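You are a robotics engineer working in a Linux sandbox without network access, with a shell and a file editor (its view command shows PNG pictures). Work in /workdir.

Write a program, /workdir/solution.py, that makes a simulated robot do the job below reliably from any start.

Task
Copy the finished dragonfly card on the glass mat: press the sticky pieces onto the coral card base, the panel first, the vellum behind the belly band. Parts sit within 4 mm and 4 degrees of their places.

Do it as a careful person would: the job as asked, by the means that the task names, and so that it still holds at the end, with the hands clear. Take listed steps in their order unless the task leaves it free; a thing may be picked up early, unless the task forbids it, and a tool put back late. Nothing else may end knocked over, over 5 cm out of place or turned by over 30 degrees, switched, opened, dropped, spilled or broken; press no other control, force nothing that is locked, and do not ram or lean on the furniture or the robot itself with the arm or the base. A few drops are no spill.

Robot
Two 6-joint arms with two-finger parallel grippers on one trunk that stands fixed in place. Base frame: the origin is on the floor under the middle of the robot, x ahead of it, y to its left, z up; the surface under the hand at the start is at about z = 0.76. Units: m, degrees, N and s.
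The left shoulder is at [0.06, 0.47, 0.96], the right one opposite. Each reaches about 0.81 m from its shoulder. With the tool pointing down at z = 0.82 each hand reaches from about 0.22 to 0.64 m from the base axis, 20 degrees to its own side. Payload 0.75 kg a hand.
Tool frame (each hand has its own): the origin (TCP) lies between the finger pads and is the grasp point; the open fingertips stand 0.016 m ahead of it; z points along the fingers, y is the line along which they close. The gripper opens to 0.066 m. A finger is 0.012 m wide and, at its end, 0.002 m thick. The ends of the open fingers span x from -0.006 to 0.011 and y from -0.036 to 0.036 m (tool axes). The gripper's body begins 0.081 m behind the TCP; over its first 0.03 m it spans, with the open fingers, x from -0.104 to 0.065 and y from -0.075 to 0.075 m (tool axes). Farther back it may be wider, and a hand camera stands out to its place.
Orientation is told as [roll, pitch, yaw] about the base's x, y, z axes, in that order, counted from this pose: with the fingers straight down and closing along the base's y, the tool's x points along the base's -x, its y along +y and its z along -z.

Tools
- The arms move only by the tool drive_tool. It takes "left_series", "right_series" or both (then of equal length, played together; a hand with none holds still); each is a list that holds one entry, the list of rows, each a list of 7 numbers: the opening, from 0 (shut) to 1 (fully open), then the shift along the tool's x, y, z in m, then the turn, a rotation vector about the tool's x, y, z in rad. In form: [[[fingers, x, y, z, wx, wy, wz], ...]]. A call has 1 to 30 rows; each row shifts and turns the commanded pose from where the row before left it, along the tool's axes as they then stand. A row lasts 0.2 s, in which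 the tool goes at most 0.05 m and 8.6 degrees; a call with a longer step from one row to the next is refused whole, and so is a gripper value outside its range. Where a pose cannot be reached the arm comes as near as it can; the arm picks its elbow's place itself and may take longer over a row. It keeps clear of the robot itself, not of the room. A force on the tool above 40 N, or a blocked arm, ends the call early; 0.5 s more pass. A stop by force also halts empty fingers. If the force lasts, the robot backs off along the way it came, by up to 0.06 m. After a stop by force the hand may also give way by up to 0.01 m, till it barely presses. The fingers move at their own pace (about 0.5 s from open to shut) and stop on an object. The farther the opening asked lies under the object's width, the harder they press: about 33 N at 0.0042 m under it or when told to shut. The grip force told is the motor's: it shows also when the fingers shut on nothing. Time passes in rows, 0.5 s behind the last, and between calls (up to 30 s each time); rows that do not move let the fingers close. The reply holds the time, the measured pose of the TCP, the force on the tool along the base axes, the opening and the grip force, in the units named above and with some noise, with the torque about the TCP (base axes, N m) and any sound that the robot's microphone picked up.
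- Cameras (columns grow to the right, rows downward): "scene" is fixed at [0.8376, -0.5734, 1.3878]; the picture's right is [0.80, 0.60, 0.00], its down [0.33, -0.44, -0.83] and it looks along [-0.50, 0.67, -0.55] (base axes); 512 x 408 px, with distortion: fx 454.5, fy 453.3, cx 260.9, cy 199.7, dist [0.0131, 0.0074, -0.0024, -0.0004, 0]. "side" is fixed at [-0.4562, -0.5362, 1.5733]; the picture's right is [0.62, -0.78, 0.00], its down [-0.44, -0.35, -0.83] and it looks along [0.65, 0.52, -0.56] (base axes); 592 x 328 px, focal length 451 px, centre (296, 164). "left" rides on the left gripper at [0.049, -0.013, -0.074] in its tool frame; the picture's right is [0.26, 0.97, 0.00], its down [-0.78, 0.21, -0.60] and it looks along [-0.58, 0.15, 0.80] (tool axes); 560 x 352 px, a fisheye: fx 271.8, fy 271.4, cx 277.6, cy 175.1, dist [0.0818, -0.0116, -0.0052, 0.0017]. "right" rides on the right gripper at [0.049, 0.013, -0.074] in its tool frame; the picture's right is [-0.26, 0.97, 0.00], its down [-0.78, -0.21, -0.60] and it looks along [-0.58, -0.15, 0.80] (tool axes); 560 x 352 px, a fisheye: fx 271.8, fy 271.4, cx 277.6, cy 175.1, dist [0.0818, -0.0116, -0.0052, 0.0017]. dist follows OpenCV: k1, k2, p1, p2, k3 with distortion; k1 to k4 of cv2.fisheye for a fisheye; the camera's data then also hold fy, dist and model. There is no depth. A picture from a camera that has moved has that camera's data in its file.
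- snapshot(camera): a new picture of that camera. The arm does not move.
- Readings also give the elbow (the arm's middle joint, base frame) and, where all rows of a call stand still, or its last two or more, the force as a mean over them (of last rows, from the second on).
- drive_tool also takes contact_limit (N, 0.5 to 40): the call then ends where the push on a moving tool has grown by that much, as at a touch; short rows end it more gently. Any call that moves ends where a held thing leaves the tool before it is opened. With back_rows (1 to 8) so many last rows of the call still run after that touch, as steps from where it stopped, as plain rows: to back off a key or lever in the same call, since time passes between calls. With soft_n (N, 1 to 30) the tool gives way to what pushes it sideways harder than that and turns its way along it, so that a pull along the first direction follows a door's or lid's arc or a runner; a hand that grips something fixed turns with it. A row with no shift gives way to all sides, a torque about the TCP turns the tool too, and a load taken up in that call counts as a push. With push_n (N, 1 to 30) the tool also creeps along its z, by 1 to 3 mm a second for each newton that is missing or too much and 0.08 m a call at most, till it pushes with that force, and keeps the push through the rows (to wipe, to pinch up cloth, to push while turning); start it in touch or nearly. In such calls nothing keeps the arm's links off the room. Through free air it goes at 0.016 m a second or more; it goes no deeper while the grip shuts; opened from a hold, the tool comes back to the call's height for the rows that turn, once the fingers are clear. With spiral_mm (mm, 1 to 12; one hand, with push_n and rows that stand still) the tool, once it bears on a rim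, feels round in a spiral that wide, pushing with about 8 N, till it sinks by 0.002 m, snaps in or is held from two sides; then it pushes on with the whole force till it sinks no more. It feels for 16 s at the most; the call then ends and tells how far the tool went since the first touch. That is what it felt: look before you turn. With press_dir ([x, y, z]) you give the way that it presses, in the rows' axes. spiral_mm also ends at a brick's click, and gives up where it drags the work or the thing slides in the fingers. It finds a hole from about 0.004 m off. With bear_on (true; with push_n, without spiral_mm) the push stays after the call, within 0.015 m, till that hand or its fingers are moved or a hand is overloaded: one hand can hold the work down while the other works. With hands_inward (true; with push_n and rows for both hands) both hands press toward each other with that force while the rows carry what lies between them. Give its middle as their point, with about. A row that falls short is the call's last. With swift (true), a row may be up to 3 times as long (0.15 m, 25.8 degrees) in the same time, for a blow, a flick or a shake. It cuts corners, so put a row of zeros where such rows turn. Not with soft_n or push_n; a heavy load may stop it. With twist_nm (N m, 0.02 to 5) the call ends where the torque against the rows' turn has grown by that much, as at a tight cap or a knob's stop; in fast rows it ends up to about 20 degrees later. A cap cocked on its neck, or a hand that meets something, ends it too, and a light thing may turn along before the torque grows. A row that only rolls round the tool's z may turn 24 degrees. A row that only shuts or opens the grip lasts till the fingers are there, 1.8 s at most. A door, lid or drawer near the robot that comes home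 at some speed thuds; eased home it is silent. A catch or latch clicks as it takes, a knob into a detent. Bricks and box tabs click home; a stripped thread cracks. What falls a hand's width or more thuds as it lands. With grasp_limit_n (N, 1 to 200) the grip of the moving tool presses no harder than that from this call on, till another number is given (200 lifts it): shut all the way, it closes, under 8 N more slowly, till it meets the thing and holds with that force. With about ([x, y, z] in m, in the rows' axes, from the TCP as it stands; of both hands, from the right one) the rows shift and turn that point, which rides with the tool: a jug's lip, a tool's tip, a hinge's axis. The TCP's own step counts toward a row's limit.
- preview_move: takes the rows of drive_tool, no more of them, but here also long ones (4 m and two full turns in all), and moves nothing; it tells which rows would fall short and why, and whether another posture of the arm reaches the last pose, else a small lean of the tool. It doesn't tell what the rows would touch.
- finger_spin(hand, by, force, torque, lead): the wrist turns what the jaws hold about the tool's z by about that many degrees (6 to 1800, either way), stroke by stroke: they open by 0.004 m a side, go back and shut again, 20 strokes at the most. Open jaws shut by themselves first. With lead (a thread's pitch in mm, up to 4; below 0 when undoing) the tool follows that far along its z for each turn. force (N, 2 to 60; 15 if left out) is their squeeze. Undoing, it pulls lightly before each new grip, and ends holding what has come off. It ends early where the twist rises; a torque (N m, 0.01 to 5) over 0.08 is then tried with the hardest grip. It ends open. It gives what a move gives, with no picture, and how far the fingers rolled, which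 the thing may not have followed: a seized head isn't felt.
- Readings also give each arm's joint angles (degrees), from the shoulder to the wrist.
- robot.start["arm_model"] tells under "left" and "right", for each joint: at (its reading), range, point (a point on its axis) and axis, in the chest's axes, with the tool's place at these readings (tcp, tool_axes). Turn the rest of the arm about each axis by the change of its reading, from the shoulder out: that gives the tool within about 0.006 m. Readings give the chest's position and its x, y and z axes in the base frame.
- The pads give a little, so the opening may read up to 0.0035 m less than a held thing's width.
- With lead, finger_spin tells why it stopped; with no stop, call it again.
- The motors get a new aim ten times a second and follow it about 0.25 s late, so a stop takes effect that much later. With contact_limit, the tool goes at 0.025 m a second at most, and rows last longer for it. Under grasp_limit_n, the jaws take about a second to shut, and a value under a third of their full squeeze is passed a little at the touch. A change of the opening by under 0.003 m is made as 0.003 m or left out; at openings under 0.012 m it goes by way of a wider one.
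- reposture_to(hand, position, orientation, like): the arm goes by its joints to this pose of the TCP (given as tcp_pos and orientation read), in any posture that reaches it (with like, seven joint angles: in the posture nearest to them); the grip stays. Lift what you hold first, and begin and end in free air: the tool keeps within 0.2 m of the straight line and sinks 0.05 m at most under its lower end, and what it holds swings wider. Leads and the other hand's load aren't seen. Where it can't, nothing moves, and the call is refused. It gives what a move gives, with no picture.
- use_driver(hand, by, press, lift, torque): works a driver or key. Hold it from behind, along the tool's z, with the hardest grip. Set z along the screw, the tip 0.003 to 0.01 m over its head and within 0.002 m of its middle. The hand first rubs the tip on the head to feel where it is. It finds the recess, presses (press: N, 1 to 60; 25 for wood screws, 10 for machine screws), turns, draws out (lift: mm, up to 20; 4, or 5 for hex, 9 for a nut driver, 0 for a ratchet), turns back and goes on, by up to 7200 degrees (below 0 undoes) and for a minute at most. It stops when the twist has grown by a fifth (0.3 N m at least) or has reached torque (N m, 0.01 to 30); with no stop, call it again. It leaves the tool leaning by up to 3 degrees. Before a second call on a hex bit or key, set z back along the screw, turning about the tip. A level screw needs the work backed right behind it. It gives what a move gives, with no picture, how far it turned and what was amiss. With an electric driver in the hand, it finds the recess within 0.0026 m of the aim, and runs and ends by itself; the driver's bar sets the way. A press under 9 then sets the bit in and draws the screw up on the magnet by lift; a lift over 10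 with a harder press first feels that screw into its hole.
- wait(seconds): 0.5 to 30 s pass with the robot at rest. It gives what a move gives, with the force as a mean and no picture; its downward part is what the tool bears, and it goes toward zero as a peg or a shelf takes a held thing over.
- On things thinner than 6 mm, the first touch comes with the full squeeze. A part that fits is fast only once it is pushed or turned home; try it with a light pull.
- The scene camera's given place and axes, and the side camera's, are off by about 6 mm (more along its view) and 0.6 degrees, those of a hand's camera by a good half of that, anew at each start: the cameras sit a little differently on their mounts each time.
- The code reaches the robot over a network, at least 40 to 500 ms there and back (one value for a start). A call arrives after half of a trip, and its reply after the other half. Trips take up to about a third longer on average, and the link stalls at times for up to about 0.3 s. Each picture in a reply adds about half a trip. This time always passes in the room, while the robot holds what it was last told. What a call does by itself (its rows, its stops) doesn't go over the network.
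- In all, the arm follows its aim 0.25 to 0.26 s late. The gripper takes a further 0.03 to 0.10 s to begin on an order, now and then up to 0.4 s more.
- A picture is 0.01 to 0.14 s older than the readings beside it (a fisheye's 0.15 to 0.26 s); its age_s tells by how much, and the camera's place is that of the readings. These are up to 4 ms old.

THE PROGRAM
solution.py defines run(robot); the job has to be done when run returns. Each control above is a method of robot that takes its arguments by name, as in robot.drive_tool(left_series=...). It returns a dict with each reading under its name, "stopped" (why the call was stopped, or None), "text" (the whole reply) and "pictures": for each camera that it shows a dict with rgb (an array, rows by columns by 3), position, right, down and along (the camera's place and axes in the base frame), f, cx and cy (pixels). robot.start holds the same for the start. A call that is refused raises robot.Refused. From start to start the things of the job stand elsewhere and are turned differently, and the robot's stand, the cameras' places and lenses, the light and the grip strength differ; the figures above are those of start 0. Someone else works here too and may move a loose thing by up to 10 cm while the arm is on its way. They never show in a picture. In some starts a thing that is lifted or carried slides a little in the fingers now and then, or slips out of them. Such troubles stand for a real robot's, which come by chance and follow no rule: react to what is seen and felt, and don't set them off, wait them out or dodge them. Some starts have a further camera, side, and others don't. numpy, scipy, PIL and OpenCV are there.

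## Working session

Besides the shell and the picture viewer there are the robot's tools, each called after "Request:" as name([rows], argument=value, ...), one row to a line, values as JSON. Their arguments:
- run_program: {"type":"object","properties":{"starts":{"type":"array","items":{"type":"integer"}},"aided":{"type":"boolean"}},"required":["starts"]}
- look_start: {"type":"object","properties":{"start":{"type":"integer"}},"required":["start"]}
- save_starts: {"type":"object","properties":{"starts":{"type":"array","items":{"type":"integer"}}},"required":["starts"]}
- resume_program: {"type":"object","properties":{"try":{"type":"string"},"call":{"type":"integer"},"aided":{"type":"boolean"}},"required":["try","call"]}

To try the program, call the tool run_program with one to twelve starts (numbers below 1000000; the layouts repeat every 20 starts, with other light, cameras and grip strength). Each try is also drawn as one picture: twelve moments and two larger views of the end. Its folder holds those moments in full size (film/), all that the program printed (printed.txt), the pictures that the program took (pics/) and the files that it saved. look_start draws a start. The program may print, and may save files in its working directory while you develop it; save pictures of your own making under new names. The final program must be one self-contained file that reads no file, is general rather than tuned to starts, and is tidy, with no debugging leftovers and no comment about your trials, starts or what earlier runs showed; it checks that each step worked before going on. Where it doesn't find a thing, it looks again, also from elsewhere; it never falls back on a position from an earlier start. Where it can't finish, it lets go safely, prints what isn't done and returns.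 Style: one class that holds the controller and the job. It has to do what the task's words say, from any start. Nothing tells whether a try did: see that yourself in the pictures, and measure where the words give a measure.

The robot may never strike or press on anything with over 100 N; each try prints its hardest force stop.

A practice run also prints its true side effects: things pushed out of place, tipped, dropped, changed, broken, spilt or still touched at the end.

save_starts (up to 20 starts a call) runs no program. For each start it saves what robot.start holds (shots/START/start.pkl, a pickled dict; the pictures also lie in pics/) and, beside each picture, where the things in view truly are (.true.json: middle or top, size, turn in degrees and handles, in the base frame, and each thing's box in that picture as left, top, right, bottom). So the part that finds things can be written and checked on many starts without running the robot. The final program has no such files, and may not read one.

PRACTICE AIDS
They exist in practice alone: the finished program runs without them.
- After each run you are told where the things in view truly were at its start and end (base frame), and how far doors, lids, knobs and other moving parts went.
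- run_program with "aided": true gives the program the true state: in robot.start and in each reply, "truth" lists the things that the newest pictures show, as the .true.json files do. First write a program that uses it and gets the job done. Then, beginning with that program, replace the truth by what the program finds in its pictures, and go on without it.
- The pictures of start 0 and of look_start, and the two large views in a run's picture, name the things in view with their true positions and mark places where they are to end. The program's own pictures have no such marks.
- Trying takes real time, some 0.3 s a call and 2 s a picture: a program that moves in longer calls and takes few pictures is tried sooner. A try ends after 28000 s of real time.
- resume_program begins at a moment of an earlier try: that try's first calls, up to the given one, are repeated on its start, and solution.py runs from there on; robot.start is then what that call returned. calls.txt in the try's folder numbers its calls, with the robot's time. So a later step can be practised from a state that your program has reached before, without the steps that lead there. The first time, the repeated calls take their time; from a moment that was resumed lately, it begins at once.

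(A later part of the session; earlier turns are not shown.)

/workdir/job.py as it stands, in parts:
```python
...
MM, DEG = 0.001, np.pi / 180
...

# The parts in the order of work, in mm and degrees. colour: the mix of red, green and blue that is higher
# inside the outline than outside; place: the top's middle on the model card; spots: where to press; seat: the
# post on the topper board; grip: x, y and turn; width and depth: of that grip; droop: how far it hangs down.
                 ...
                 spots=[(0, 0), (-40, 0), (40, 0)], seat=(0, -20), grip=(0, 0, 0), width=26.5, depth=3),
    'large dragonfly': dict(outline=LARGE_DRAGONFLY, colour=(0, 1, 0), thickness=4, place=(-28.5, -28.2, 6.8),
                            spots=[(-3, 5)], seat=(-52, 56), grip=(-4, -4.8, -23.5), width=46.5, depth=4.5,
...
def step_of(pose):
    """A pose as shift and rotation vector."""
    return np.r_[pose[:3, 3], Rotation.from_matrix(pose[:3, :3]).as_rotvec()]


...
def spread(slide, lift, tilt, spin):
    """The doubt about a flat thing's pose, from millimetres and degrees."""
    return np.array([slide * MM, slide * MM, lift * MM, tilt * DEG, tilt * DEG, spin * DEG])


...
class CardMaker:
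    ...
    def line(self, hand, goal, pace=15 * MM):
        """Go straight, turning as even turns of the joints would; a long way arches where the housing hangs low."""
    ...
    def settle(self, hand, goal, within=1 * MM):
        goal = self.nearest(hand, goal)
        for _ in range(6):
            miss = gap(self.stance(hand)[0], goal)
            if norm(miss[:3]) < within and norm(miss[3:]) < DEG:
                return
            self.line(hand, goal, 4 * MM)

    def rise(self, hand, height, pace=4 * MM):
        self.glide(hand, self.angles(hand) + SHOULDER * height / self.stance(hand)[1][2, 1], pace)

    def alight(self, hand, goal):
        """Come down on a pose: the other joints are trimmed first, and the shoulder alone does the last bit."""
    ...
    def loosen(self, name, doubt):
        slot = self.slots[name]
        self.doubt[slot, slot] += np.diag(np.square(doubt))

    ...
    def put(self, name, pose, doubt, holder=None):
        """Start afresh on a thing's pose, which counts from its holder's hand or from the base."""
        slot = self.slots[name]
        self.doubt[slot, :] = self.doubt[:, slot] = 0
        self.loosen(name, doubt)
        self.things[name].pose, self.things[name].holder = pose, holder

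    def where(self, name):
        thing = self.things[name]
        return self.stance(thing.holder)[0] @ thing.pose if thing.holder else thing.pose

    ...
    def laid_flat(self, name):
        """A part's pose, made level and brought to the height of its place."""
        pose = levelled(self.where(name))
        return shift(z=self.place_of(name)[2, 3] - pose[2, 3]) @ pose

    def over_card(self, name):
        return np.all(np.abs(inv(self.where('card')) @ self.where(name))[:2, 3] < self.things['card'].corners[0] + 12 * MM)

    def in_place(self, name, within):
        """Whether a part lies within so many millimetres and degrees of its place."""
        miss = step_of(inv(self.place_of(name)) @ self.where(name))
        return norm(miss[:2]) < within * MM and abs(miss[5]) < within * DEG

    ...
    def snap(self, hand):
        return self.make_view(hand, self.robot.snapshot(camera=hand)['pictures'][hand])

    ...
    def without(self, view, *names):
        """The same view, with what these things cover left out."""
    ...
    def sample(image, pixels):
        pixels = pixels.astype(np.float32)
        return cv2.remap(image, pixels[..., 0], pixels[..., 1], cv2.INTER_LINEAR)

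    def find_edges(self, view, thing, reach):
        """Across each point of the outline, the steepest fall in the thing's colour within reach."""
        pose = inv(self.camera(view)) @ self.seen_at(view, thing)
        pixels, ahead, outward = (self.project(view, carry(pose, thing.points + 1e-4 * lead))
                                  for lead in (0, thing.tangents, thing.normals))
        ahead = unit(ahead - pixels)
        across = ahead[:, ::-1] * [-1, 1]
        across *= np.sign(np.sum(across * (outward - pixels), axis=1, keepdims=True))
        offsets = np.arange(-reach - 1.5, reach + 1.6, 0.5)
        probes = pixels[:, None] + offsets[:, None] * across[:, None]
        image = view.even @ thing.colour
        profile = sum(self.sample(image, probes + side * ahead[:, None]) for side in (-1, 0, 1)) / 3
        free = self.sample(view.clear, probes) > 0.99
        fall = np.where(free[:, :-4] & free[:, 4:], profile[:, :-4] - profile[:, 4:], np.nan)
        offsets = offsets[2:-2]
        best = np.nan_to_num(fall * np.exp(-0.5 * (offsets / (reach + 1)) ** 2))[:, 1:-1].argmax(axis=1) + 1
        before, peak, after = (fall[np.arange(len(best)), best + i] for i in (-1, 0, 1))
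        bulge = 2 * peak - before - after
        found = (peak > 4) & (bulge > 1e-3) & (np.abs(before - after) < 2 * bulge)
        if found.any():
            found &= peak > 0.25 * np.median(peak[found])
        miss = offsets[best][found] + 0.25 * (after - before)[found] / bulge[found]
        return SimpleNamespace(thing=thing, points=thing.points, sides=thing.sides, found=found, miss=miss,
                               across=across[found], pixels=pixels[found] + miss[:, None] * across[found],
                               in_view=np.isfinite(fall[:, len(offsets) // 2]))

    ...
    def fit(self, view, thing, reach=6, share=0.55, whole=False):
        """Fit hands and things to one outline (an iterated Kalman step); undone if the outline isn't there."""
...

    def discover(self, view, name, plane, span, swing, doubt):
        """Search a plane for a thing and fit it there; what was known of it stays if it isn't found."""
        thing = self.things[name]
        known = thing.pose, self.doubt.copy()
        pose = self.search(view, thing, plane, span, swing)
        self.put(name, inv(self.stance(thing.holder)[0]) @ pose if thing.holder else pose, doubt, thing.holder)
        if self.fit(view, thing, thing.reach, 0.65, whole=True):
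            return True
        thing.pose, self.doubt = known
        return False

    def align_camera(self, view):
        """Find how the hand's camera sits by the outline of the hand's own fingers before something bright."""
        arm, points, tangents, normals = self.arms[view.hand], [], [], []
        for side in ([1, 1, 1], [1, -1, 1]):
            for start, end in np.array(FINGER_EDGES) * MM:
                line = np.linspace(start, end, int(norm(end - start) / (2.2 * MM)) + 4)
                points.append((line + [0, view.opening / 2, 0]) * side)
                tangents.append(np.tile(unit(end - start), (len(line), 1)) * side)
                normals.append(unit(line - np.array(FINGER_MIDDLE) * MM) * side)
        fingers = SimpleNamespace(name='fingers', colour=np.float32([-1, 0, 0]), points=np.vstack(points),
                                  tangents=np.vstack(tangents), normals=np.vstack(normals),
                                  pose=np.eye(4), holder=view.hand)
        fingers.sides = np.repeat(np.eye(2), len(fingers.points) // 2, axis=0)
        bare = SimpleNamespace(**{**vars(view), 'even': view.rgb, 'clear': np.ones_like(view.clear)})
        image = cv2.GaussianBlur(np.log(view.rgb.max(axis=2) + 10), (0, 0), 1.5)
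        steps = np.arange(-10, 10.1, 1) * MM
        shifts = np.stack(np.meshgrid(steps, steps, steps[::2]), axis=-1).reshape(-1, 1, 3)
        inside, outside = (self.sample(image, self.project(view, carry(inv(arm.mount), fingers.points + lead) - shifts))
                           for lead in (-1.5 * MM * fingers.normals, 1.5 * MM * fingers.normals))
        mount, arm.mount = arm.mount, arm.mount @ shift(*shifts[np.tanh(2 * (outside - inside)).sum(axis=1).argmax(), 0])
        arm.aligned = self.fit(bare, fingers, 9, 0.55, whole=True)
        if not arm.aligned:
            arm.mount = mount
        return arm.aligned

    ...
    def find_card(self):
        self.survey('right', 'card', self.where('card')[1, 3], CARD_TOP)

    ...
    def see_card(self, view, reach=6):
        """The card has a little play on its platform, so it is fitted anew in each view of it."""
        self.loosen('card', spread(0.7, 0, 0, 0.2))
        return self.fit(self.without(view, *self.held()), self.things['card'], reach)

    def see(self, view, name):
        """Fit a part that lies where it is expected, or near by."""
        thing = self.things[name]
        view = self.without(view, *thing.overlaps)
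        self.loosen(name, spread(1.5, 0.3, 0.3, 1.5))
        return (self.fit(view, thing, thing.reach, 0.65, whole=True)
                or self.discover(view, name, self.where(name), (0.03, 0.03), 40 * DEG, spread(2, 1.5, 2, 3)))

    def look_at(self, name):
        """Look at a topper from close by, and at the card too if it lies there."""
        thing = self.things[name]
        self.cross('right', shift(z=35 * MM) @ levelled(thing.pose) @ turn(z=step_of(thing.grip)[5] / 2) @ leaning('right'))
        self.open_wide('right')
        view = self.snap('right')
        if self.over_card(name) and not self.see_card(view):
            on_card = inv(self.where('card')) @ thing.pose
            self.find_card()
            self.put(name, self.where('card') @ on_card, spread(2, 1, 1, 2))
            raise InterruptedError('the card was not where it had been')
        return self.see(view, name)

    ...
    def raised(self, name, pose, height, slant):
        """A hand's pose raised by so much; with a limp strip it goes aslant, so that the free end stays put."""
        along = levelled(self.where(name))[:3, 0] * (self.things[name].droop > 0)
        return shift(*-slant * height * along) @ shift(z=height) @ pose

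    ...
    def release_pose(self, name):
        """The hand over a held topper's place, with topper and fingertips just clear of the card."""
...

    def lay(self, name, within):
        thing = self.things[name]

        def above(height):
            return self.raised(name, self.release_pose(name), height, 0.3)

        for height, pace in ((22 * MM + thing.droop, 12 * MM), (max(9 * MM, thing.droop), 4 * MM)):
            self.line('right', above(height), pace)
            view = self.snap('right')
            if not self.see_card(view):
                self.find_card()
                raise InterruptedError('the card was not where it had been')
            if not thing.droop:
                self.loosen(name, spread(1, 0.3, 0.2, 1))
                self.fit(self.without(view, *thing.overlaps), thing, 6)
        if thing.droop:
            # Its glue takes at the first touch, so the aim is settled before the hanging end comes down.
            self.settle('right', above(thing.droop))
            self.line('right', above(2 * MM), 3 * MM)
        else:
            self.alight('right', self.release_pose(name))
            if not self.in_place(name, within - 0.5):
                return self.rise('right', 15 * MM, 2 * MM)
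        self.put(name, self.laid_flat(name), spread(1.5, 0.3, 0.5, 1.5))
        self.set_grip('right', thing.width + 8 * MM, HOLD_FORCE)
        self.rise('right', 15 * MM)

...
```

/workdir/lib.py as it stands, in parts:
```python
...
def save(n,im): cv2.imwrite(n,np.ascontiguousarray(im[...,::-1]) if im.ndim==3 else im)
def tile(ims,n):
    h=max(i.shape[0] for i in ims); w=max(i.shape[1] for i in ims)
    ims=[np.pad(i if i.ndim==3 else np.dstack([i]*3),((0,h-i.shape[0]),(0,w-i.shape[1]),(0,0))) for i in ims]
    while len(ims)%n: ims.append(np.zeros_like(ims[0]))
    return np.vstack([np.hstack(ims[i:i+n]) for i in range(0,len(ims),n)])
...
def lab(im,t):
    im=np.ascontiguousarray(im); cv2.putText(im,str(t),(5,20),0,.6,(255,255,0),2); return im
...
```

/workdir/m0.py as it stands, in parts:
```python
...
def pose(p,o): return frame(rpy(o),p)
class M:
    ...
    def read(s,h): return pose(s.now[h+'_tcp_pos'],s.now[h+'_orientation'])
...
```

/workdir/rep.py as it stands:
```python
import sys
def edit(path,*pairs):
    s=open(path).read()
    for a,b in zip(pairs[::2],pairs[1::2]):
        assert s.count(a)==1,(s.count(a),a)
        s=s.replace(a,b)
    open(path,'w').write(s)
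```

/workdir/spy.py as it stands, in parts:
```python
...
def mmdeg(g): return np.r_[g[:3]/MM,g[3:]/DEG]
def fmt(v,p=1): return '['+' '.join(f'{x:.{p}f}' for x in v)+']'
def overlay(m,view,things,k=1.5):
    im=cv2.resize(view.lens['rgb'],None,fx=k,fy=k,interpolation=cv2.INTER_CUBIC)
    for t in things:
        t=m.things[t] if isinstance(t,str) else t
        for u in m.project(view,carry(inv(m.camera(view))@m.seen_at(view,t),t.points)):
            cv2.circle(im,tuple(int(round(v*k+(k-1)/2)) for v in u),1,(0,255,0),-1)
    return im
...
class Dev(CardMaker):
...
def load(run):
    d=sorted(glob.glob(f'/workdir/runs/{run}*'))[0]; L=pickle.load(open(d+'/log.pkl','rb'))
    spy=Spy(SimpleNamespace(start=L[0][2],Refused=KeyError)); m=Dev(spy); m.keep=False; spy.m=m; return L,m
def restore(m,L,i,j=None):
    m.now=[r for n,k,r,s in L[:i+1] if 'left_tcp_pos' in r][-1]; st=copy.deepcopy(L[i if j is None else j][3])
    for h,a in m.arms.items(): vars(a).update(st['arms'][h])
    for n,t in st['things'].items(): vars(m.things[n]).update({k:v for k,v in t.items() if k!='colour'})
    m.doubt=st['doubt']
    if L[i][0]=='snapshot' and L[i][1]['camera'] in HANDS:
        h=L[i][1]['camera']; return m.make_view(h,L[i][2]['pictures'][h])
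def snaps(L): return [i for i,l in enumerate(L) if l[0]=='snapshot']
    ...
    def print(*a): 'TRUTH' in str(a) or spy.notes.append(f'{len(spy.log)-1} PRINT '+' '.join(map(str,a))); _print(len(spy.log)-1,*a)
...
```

View /workdir/v/a.png

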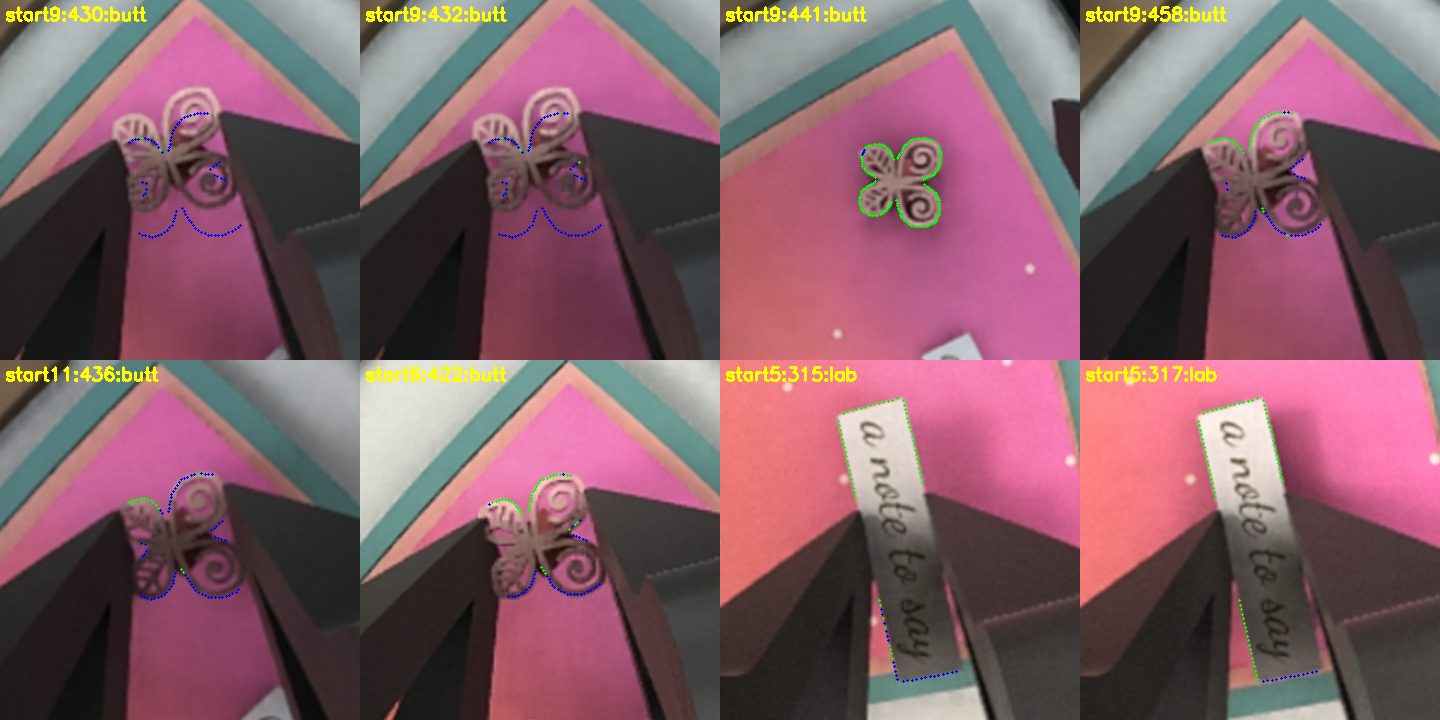

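```bash
cd /workdir; cat > t48.py <<'E'
exec(open('job.py').read()); exec(open('spy.py').read())
import collections
cols=[(0,1,0),(-.25,1,0),(-.45,1,0),(-.35,1,-.1)]
res=collections.defaultdict(list)
for d in sorted(glob.glob('runs/05[01]*')):
    run=d.split('/')[1]; L,m=load(run); N=open(f'runs/{run}/notes.txt').read().split('\n')
    for n in ('large dragonfly','small dragonfly','butterfly'):
        for i in sorted({int(l.split()[0]) for l in N if 'fit r '+n in l}):
            T={x['name']:x for x in L[i][2]['truth']}
            for c in cols:
                v=restore(m,L,i); t=m.things[n]; t.colour=np.float32(c); oc=m.over_card(n)
                if oc: m.see_card(v)
                m.loosen(n,spread(1.5,.3,.2,1.5)); ok=m.fit(m.without(v,*t.overlaps),t,6,0.,not t.holder)
                res[n,'held' if t.holder else 'card' if oc else 'board',c].append(m.last)
for k,v in res.items(): print(k,len(v),fmt(np.percentile(v,[0,10,25,50]),2))
E
python t48.py | sort
```

```text
('butterfly', 'board', (-0.25, 1, 0)) 20 [0.84 0.88 0.92 0.99]
('butterfly', 'board', (-0.35, 1, -0.1)) 20 [0.84 0.86 0.90 0.98]
('butterfly', 'board', (-0.45, 1, 0)) 20 [0.84 0.85 0.89 0.97]
('butterfly', 'board', (0, 1, 0)) 20 [0.87 0.89 0.93 0.99]
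('butterfly', 'card', (-0.25, 1, 0)) 24 [0.18 0.99 1.00 1.00]
('butterfly', 'card', (-0.35, 1, -0.1)) 24 [0.17 0.98 1.00 1.00]
('butterfly', 'card', (-0.45, 1, 0)) 24 [0.14 0.99 1.00 1.00]
('butterfly', 'card', (0, 1, 0)) 24 [0.17 0.97 1.00 1.00]
('butterfly', 'held', (-0.25, 1, 0)) 30 [0.12 0.45 0.56 0.72]
('butterfly', 'held', (-0.35, 1, -0.1)) 30 [0.12 0.59 0.69 0.82]
('butterfly', 'held', (-0.45, 1, 0)) 30 [0.13 0.58 0.68 0.83]
('butterfly', 'held', (0, 1, 0)) 30 [0.13 0.44 0.49 0.64]
('large dragonfly', 'board', (-0.25, 1, 0)) 20 [0.96 0.97 0.98 0.99]
('large dragonfly', 'board', (-0.35, 1, -0.1)) 20 [0.94 0.95 0.96 0.99]
('large dragonfly', 'board', (-0.45, 1, 0)) 20 [0.93 0.95 0.96 0.99]
('large dragonfly', 'board', (0, 1, 0)) 20 [0.96 0.97 0.98 0.99]
('large dragonfly', 'card', (-0.25, 1, 0)) 20 [0.96 0.97 0.98 0.99]
('large dragonfly', 'card', (-0.35, 1, -0.1)) 20 [0.96 0.97 0.98 0.99]
('large dragonfly', 'card', (-0.45, 1, 0)) 20 [0.96 0.97 0.98 0.99]
('large dragonfly', 'card', (0, 1, 0)) 20 [0.96 0.96 0.98 0.99]
('large dragonfly', 'held', (-0.25, 1, 0)) 22 [0.76 0.83 0.86 0.89]
('large dragonfly', 'held', (-0.35, 1, -0.1)) 22 [0.83 0.87 0.93 0.95]
('large dragonfly', 'held', (-0.45, 1, 0)) 22 [0.75 0.88 0.93 0.95]
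('large dragonfly', 'held', (0, 1, 0)) 22 [0.73 0.75 0.79 0.81]
('small dragonfly', 'board', (-0.25, 1, 0)) 20 [0.94 0.97 0.99 1.00]
('small dragonfly', 'board', (-0.35, 1, -0.1)) 20 [0.89 0.97 0.99 1.00]
('small dragonfly', 'board', (-0.45, 1, 0)) 20 [0.90 0.96 0.99 1.00]
('small dragonfly', 'board', (0, 1, 0)) 20 [0.96 0.98 0.99 0.99]
('small dragonfly', 'card', (-0.25, 1, 0)) 20 [0.98 0.98 0.98 0.99]
('small dragonfly', 'card', (-0.35, 1, -0.1)) 20 [0.98 0.98 0.98 0.99]
('small dragonfly', 'card', (-0.45, 1, 0)) 20 [0.98 0.98 0.99 0.99]
('small dragonfly', 'card', (0, 1, 0)) 20 [0.97 0.98 0.98 0.99]
('small dragonfly', 'held', (-0.25, 1, 0)) 24 [0.63 0.68 0.72 0.76]
('small dragonfly', 'held', (-0.35, 1, -0.1)) 24 [0.66 0.74 0.75 0.83]
('small dragonfly', 'held', (-0.45, 1, 0)) 24 [0.68 0.75 0.80 0.83]
('small dragonfly', 'held', (0, 1, 0)) 24 [0.56 0.60 0.63 0.74]
```

```bash
cd /workdir; cat > t49.py <<'E'
exec(open('job.py').read()); exec(open('spy.py').read())
import lib
ims=[]
for run in ('051_start2','051_start3','051_start5','051_start9'):
    L,m=load(run)
    for i in snaps(L):
        if L[i][3]['things']['vellum']['holder']:
            v=restore(m,L,i,i+1); ims.append(lib.lab(overlay(m,v,['vellum'],1.25),f'{run} {i}'))
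lib.save('v/a.png',lib.tile(ims,2))
E
python t49.py
```

```text
(no output)
```

View /workdir/v/a.png

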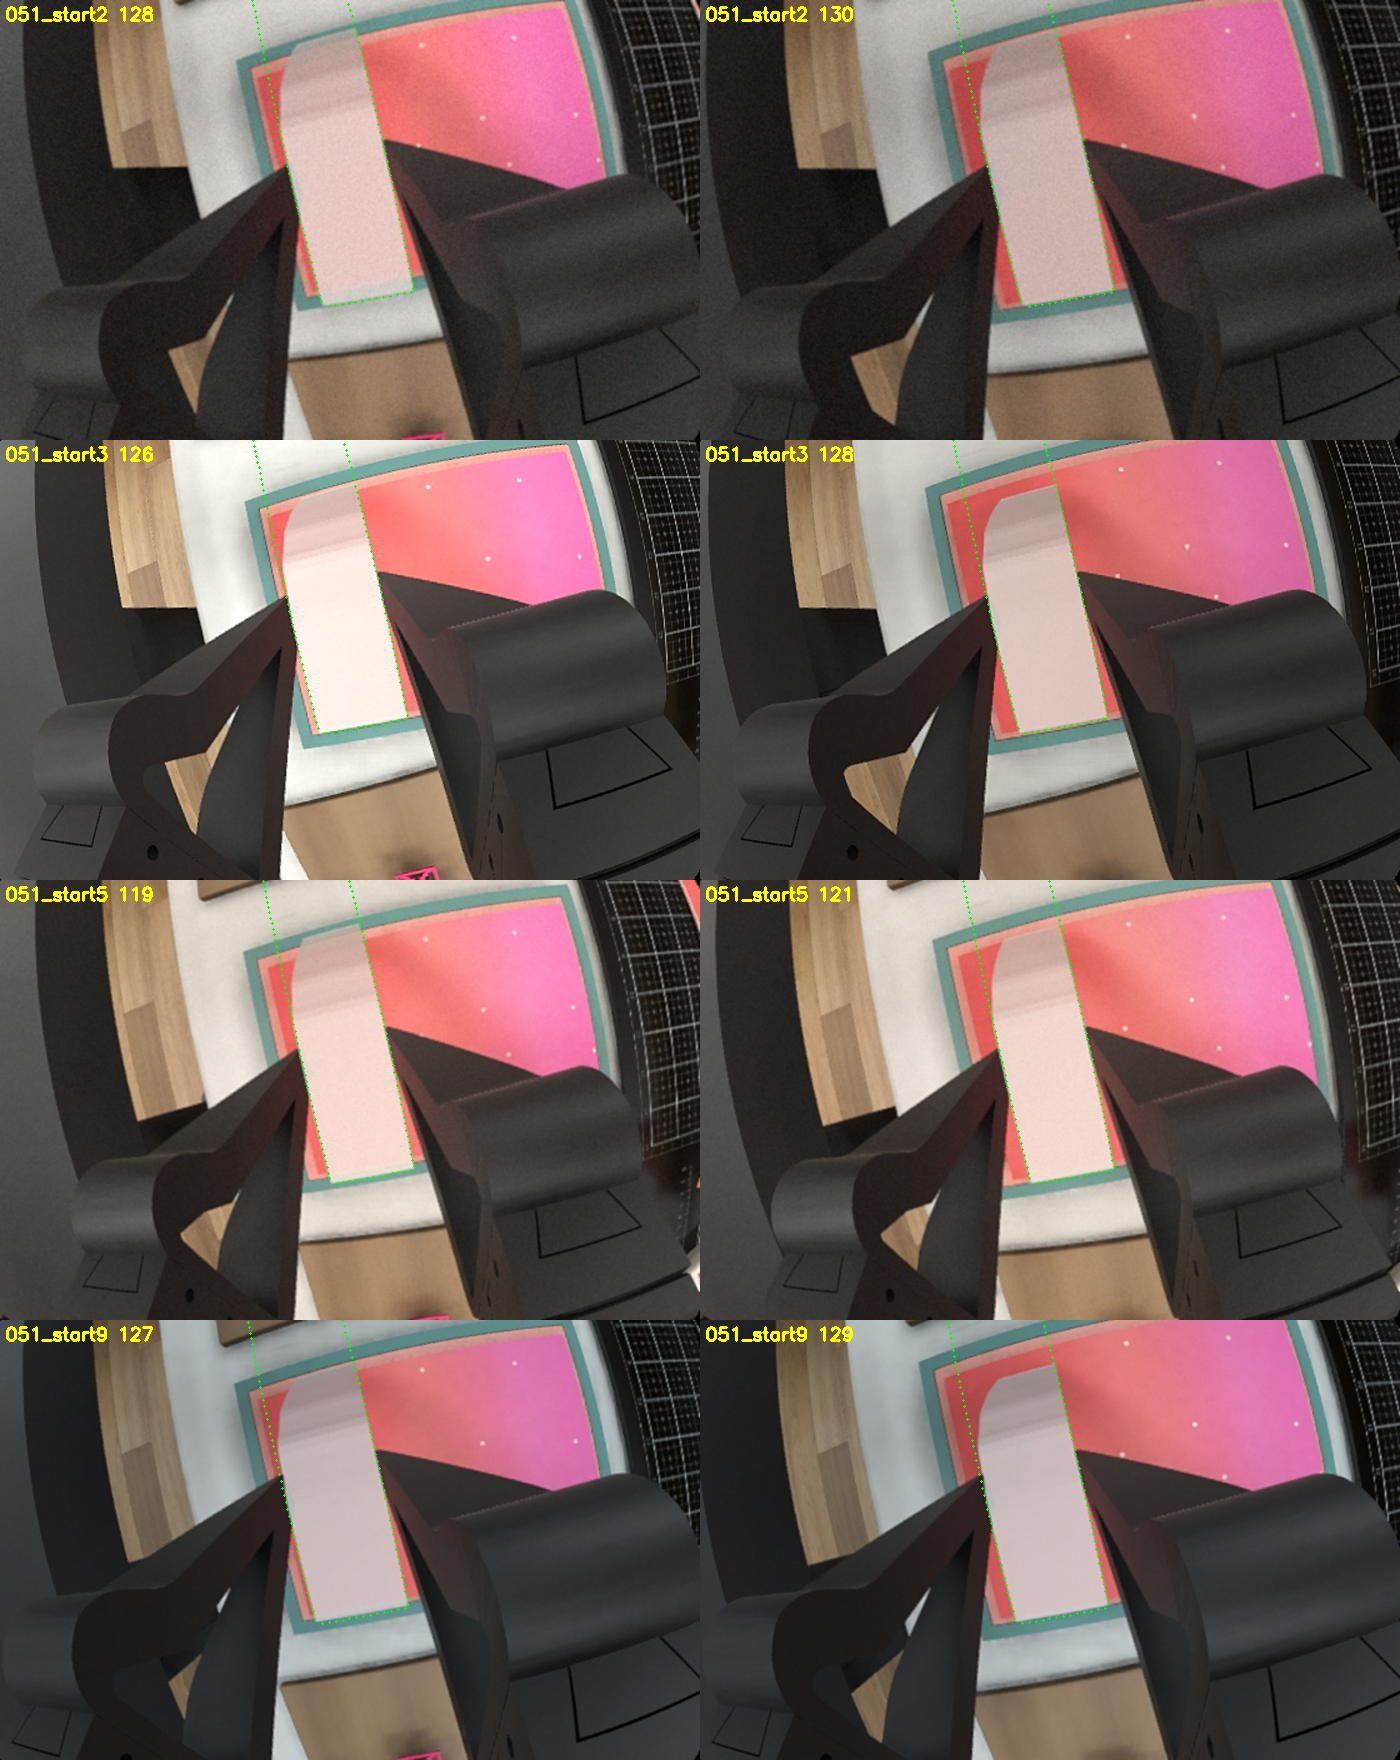

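```bash
cd /workdir; cat > t50.py <<'E'
exec(open('job.py').read()); exec(open('spy.py').read())
# true drift of each held part in the hand, per carry (truth is given to 1 mm)
for d in sorted(sum((glob.glob(f'runs/{a}*') for a in sys.argv[1:]),[])):
    run=d.split('/')[1]; L,m=load(run); out=[]; cur=None
    for i,(n,kw,r,st) in enumerate(L):
        if n!='snapshot' or i+1>=len(L): continue
        held=[k for k,t in st['things'].items() if t['holder']]
        if not held: cur=None; continue
        k=held[0]
        if k=='vellum': continue
        a=L[i][3]['things'][k]['pose']; b=L[i+1][3]['things'][k]['pose']; g=mmdeg(step_of(inv(a)@b))
        if norm(g[:2])>1.5 or abs(g[5])>1.5: out.append(f'{i}:{k[:5]}{fmt(g[[0,1,2,5]])}')
    print(run,' '.join(out))
E
python t50.py 050 051
```

```text
050_start0 
050_start1 377:small[-2.7 -1.3 0.8 -0.7]
050_start18 322:large[3.0 -0.9 -0.1 1.8]
050_start8 
051_start11 36:panel[-0.2 -1.8 0.6 -1.5]
051_start2 
051_start3 
051_start5 35:panel[-1.6 0.7 0.4 0.7]
051_start6 411:butte[-2.6 0.7 -0.1 -0.1]
051_start9 275:large[2.3 -0.8 -0.3 -0.0]
```

```bash
cd /workdir; cat > /tmp/ed.py <<'E'
from rep import edit
s=open('job.py').read().replace('colour=(0, 1, 0)','colour=PALE_PINK'); open('job.py','w').write(s)
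def between(a,b): 
    i=s.index(a); return s[i:s.index(b,i)]
edit('job.py',
"\n# The parts in the order of work","PALE_PINK = (-0.4, 1, 0)\n\n# The parts in the order of work",
'''        free = self.sample(view.clear, probes) > 0.99
''','''        free = self.sample(view.clear, probes) > 0.99
        if thing.holder and thing.droop:
            free[thing.points[:, 0] < 0] = False
''',
"pose=np.eye(4), holder=view.hand)","pose=np.eye(4), holder=view.hand, droop=0)",
'''    def discover(self''','''    def confirm(self, view, thing):
        """Fit a thing's whole pose. Less is asked of a held one, which the fingers hide and shade."""
        return self.fit(view, thing, thing.reach, 0.45 if thing.holder else 0.65, whole=not thing.holder)

    def discover(self''',
"if self.fit(view, thing, thing.reach, 0.65, whole=True):","if self.confirm(view, thing):",
between("        self.loosen(name, spread(1.5, 0.3, 0.3, 1.5))","    def look_at(self"),
'''        span, swing, tilt = (0.01, 10, 0.5) if thing.holder == 'right' else (0.03, 40, 2)
        self.loosen(name, spread(1.5, 0.3, 0.2, 1.5))
        return (self.confirm(view, thing)
                or self.discover(view, name, self.where(name), (span, span), swing * DEG, spread(2, 0.7 * tilt, tilt, 3)))

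''',
between("    def lay(self","        self.put(name, self.laid_flat(name)"),
'''    def hover(self, name, height, slant, pace):
        """Bring a held topper over its place and check on the card."""
        self.line('right', self.raised(name, self.release_pose(name), height, slant), pace)
        view = self.snap('right')
        if not self.see_card(view):
            self.find_card()
            raise InterruptedError('the card was not where it had been')
        return view

    def lay(self, name, within):
        """Look how the topper sits in the fingers, bring it down and let go, unless it has landed amiss."""
        thing = self.things[name]
        self.see(self.hover(name, 22 * MM + thing.droop, -0.1, 12 * MM), name)
        if thing.droop:
            # Its glue takes at the first touch, so the aim is settled before the hanging end comes down.
            self.hover(name, thing.droop, 0.3, 4 * MM)
            self.settle('right', self.raised(name, self.release_pose(name), thing.droop, 0.3))
            self.line('right', self.raised(name, self.release_pose(name), 2 * MM, 0.3), 3 * MM)
        else:
            self.see(self.hover(name, 9 * MM, 0, 4 * MM), name)
            self.alight('right', self.release_pose(name))
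            if not self.in_place(name, within - 0.5):
                return self.rise('right', 15 * MM, 2 * MM)
''')
E
python /tmp/ed.py; cat > t48.py <<'E'
exec(open('job.py').read()); exec(open('spy.py').read())
for d in sorted(glob.glob('runs/05[01]*')):
    run=d.split('/')[1]; L,m=load(run); out=[]
    for i in snaps(L):
        H=[k for k,t in L[i][3]['things'].items() if t['holder']=='right']
        if not H: continue
        n=H[0]; v=restore(m,L,i); t=m.things[n]
        if not m.see_card(v): continue
        a=t.pose; k=len(m.robot.notes); ok=m.see(v,n); g=mmdeg(step_of(inv(a)@t.pose))
        if n=='vellum' or not ok or len(m.robot.notes)>k+1: out.append(f"{i}:{n[:4]} {ok} {m.last:.2f}{'*' if len(m.robot.notes)>k+1 else ''} {fmt(g[[0,1,2,4,5]])}")
    print(run,' | '.join(out))
E
python t48.py; ls runs/051_start3
```

```text
050_start0 116:vell True 0.80 [-0.1 -0.1 -0.4 -0.0 0.0] | 118:vell True 0.82 [0.0 -0.1 -0.3 -0.0 0.0] | 399:butt False 0.17* [0.0 -0.0 0.0 0.0 -0.0]
050_start1 123:vell True 0.87 [-0.4 -0.1 -0.3 0.1 0.1] | 125:vell True 0.87 [-0.4 -0.1 -0.3 0.1 0.0] | 419:butt False 0.20* [0.0 -0.0 0.0 -0.0 -0.0]
050_start18 130:vell True 0.76 [-0.6 0.1 -0.1 0.7 -0.1] | 132:vell True 0.76 [-0.5 0.1 -0.1 0.7 -0.1] | 252:band True 0.61* [-3.8 -0.2 -0.0 1.1 1.6]
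050_start8 123:vell True 0.74 [-0.2 -0.3 -0.2 -0.5 0.4] | 125:vell True 0.74 [-0.2 -0.3 -0.2 -0.5 0.4]
051_start11 123:vell True 0.87 [-0.4 -0.1 -0.4 0.1 -0.0] | 125:vell True 0.87 [-0.4 -0.1 -0.4 0.1 -0.0]
051_start2 128:vell True 0.87 [-0.4 -0.0 -0.3 0.2 -0.1] | 130:vell True 0.87 [-0.2 0.0 -0.3 0.2 -0.2]
051_start3 126:vell True 0.76 [-0.2 0.1 -0.4 0.2 -0.2] | 128:vell True 0.76 [0.5 0.1 -0.4 0.1 -0.2]
051_start5 119:vell True 0.89 [-0.5 -0.2 -0.0 -0.1 0.1] | 121:vell True 0.89 [-0.5 -0.2 0.0 -0.1 0.1]
051_start6 128:vell True 0.86 [0.4 -0.1 -0.2 -0.2 -0.0] | 130:vell True 0.86 [0.4 -0.1 -0.2 -0.1 0.0]
051_start9 127:vell True 0.72 [-0.6 -0.0 -0.3 0.2 -0.1] | 129:vell True 0.74 [-0.7 -0.0 -0.3 0.2 -0.1] | 430:butt True 0.66* [-4.6 2.4 -0.1 -0.2 -0.1] | 432:butt True 0.88* [-4.6 2.3 -0.0 -0.2 -0.2]
calls.txt
film
film.png
log.pkl
notes.txt
o004_card.jpg
o006_finge.jpg
o008_card.jpg
o010_panel.jpg
o012_finge.jpg
o014_panel.jpg
o016_card.jpg
o016_panel.jpg
o019_panel.jpg
o022_panel.jpg
o033_card.jpg
o036_card.jpg
o036_panel.jpg
o040_card.jpg
o040_panel.jpg
o051_card.jpg
o051_panel.jpg
o071_card.jpg
o071_panel.jpg
o108_card.jpg
o108_panel.jpg
o110_board.jpg
o112_vellu.jpg
o115_vellu.jpg
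o126_card.jpg
o128_card.jpg
o136_card.jpg
o136_vellu.jpg
o201_card.jpg
o201_vellu.jpg
o203_band.jpg
o206_band.jpg
o215_band.jpg
o215_card.jpg
o217_band.jpg
o217_card.jpg
o228_band.jpg
o228_band_FAIL.jpg
o228_card.jpg
o266_band.jpg
o266_card.jpg
o268_large.jpg
o271_large.jpg
o284_card.jpg
o284_large.jpg
o286_card.jpg
o286_large.jpg
o297_card.jpg
o297_large.jpg
o310_card.jpg
o310_large.jpg
o312_label.jpg
o315_label.jpg
o328_label.jpg
o328_label_FAIL.jpg
o331_label.jpg
o342_card.jpg
o342_label_FAIL.jpg
o344_card.jpg
o344_label.jpg
o355_card.jpg
o355_label_FAIL.jpg
o357_card.jpg
o357_label.jpg
o366_card.jpg
o366_label.jpg
o386_card.jpg
o386_label.jpg
o388_small.jpg
o391_small.jpg
o401_card.jpg
o401_small.jpg
o403_card.jpg
o403_small.jpg
o414_card.jpg
o414_small.jpg
o416_card.jpg
o416_small.jpg
o427_card.jpg
o427_small.jpg
o442_card.jpg
o442_small.jpg
o444_butte.jpg
o447_butte.jpg
o462_butte.jpg
o462_card.jpg
o464_butte.jpg
o464_card.jpg
o476_butte.jpg
o476_card.jpg
o478_butte.jpg
o478_card.jpg
o488_butte.jpg
o488_card.jpg
o505_butte.jpg
o505_card.jpg
pics
printed.txt
solution.py
```

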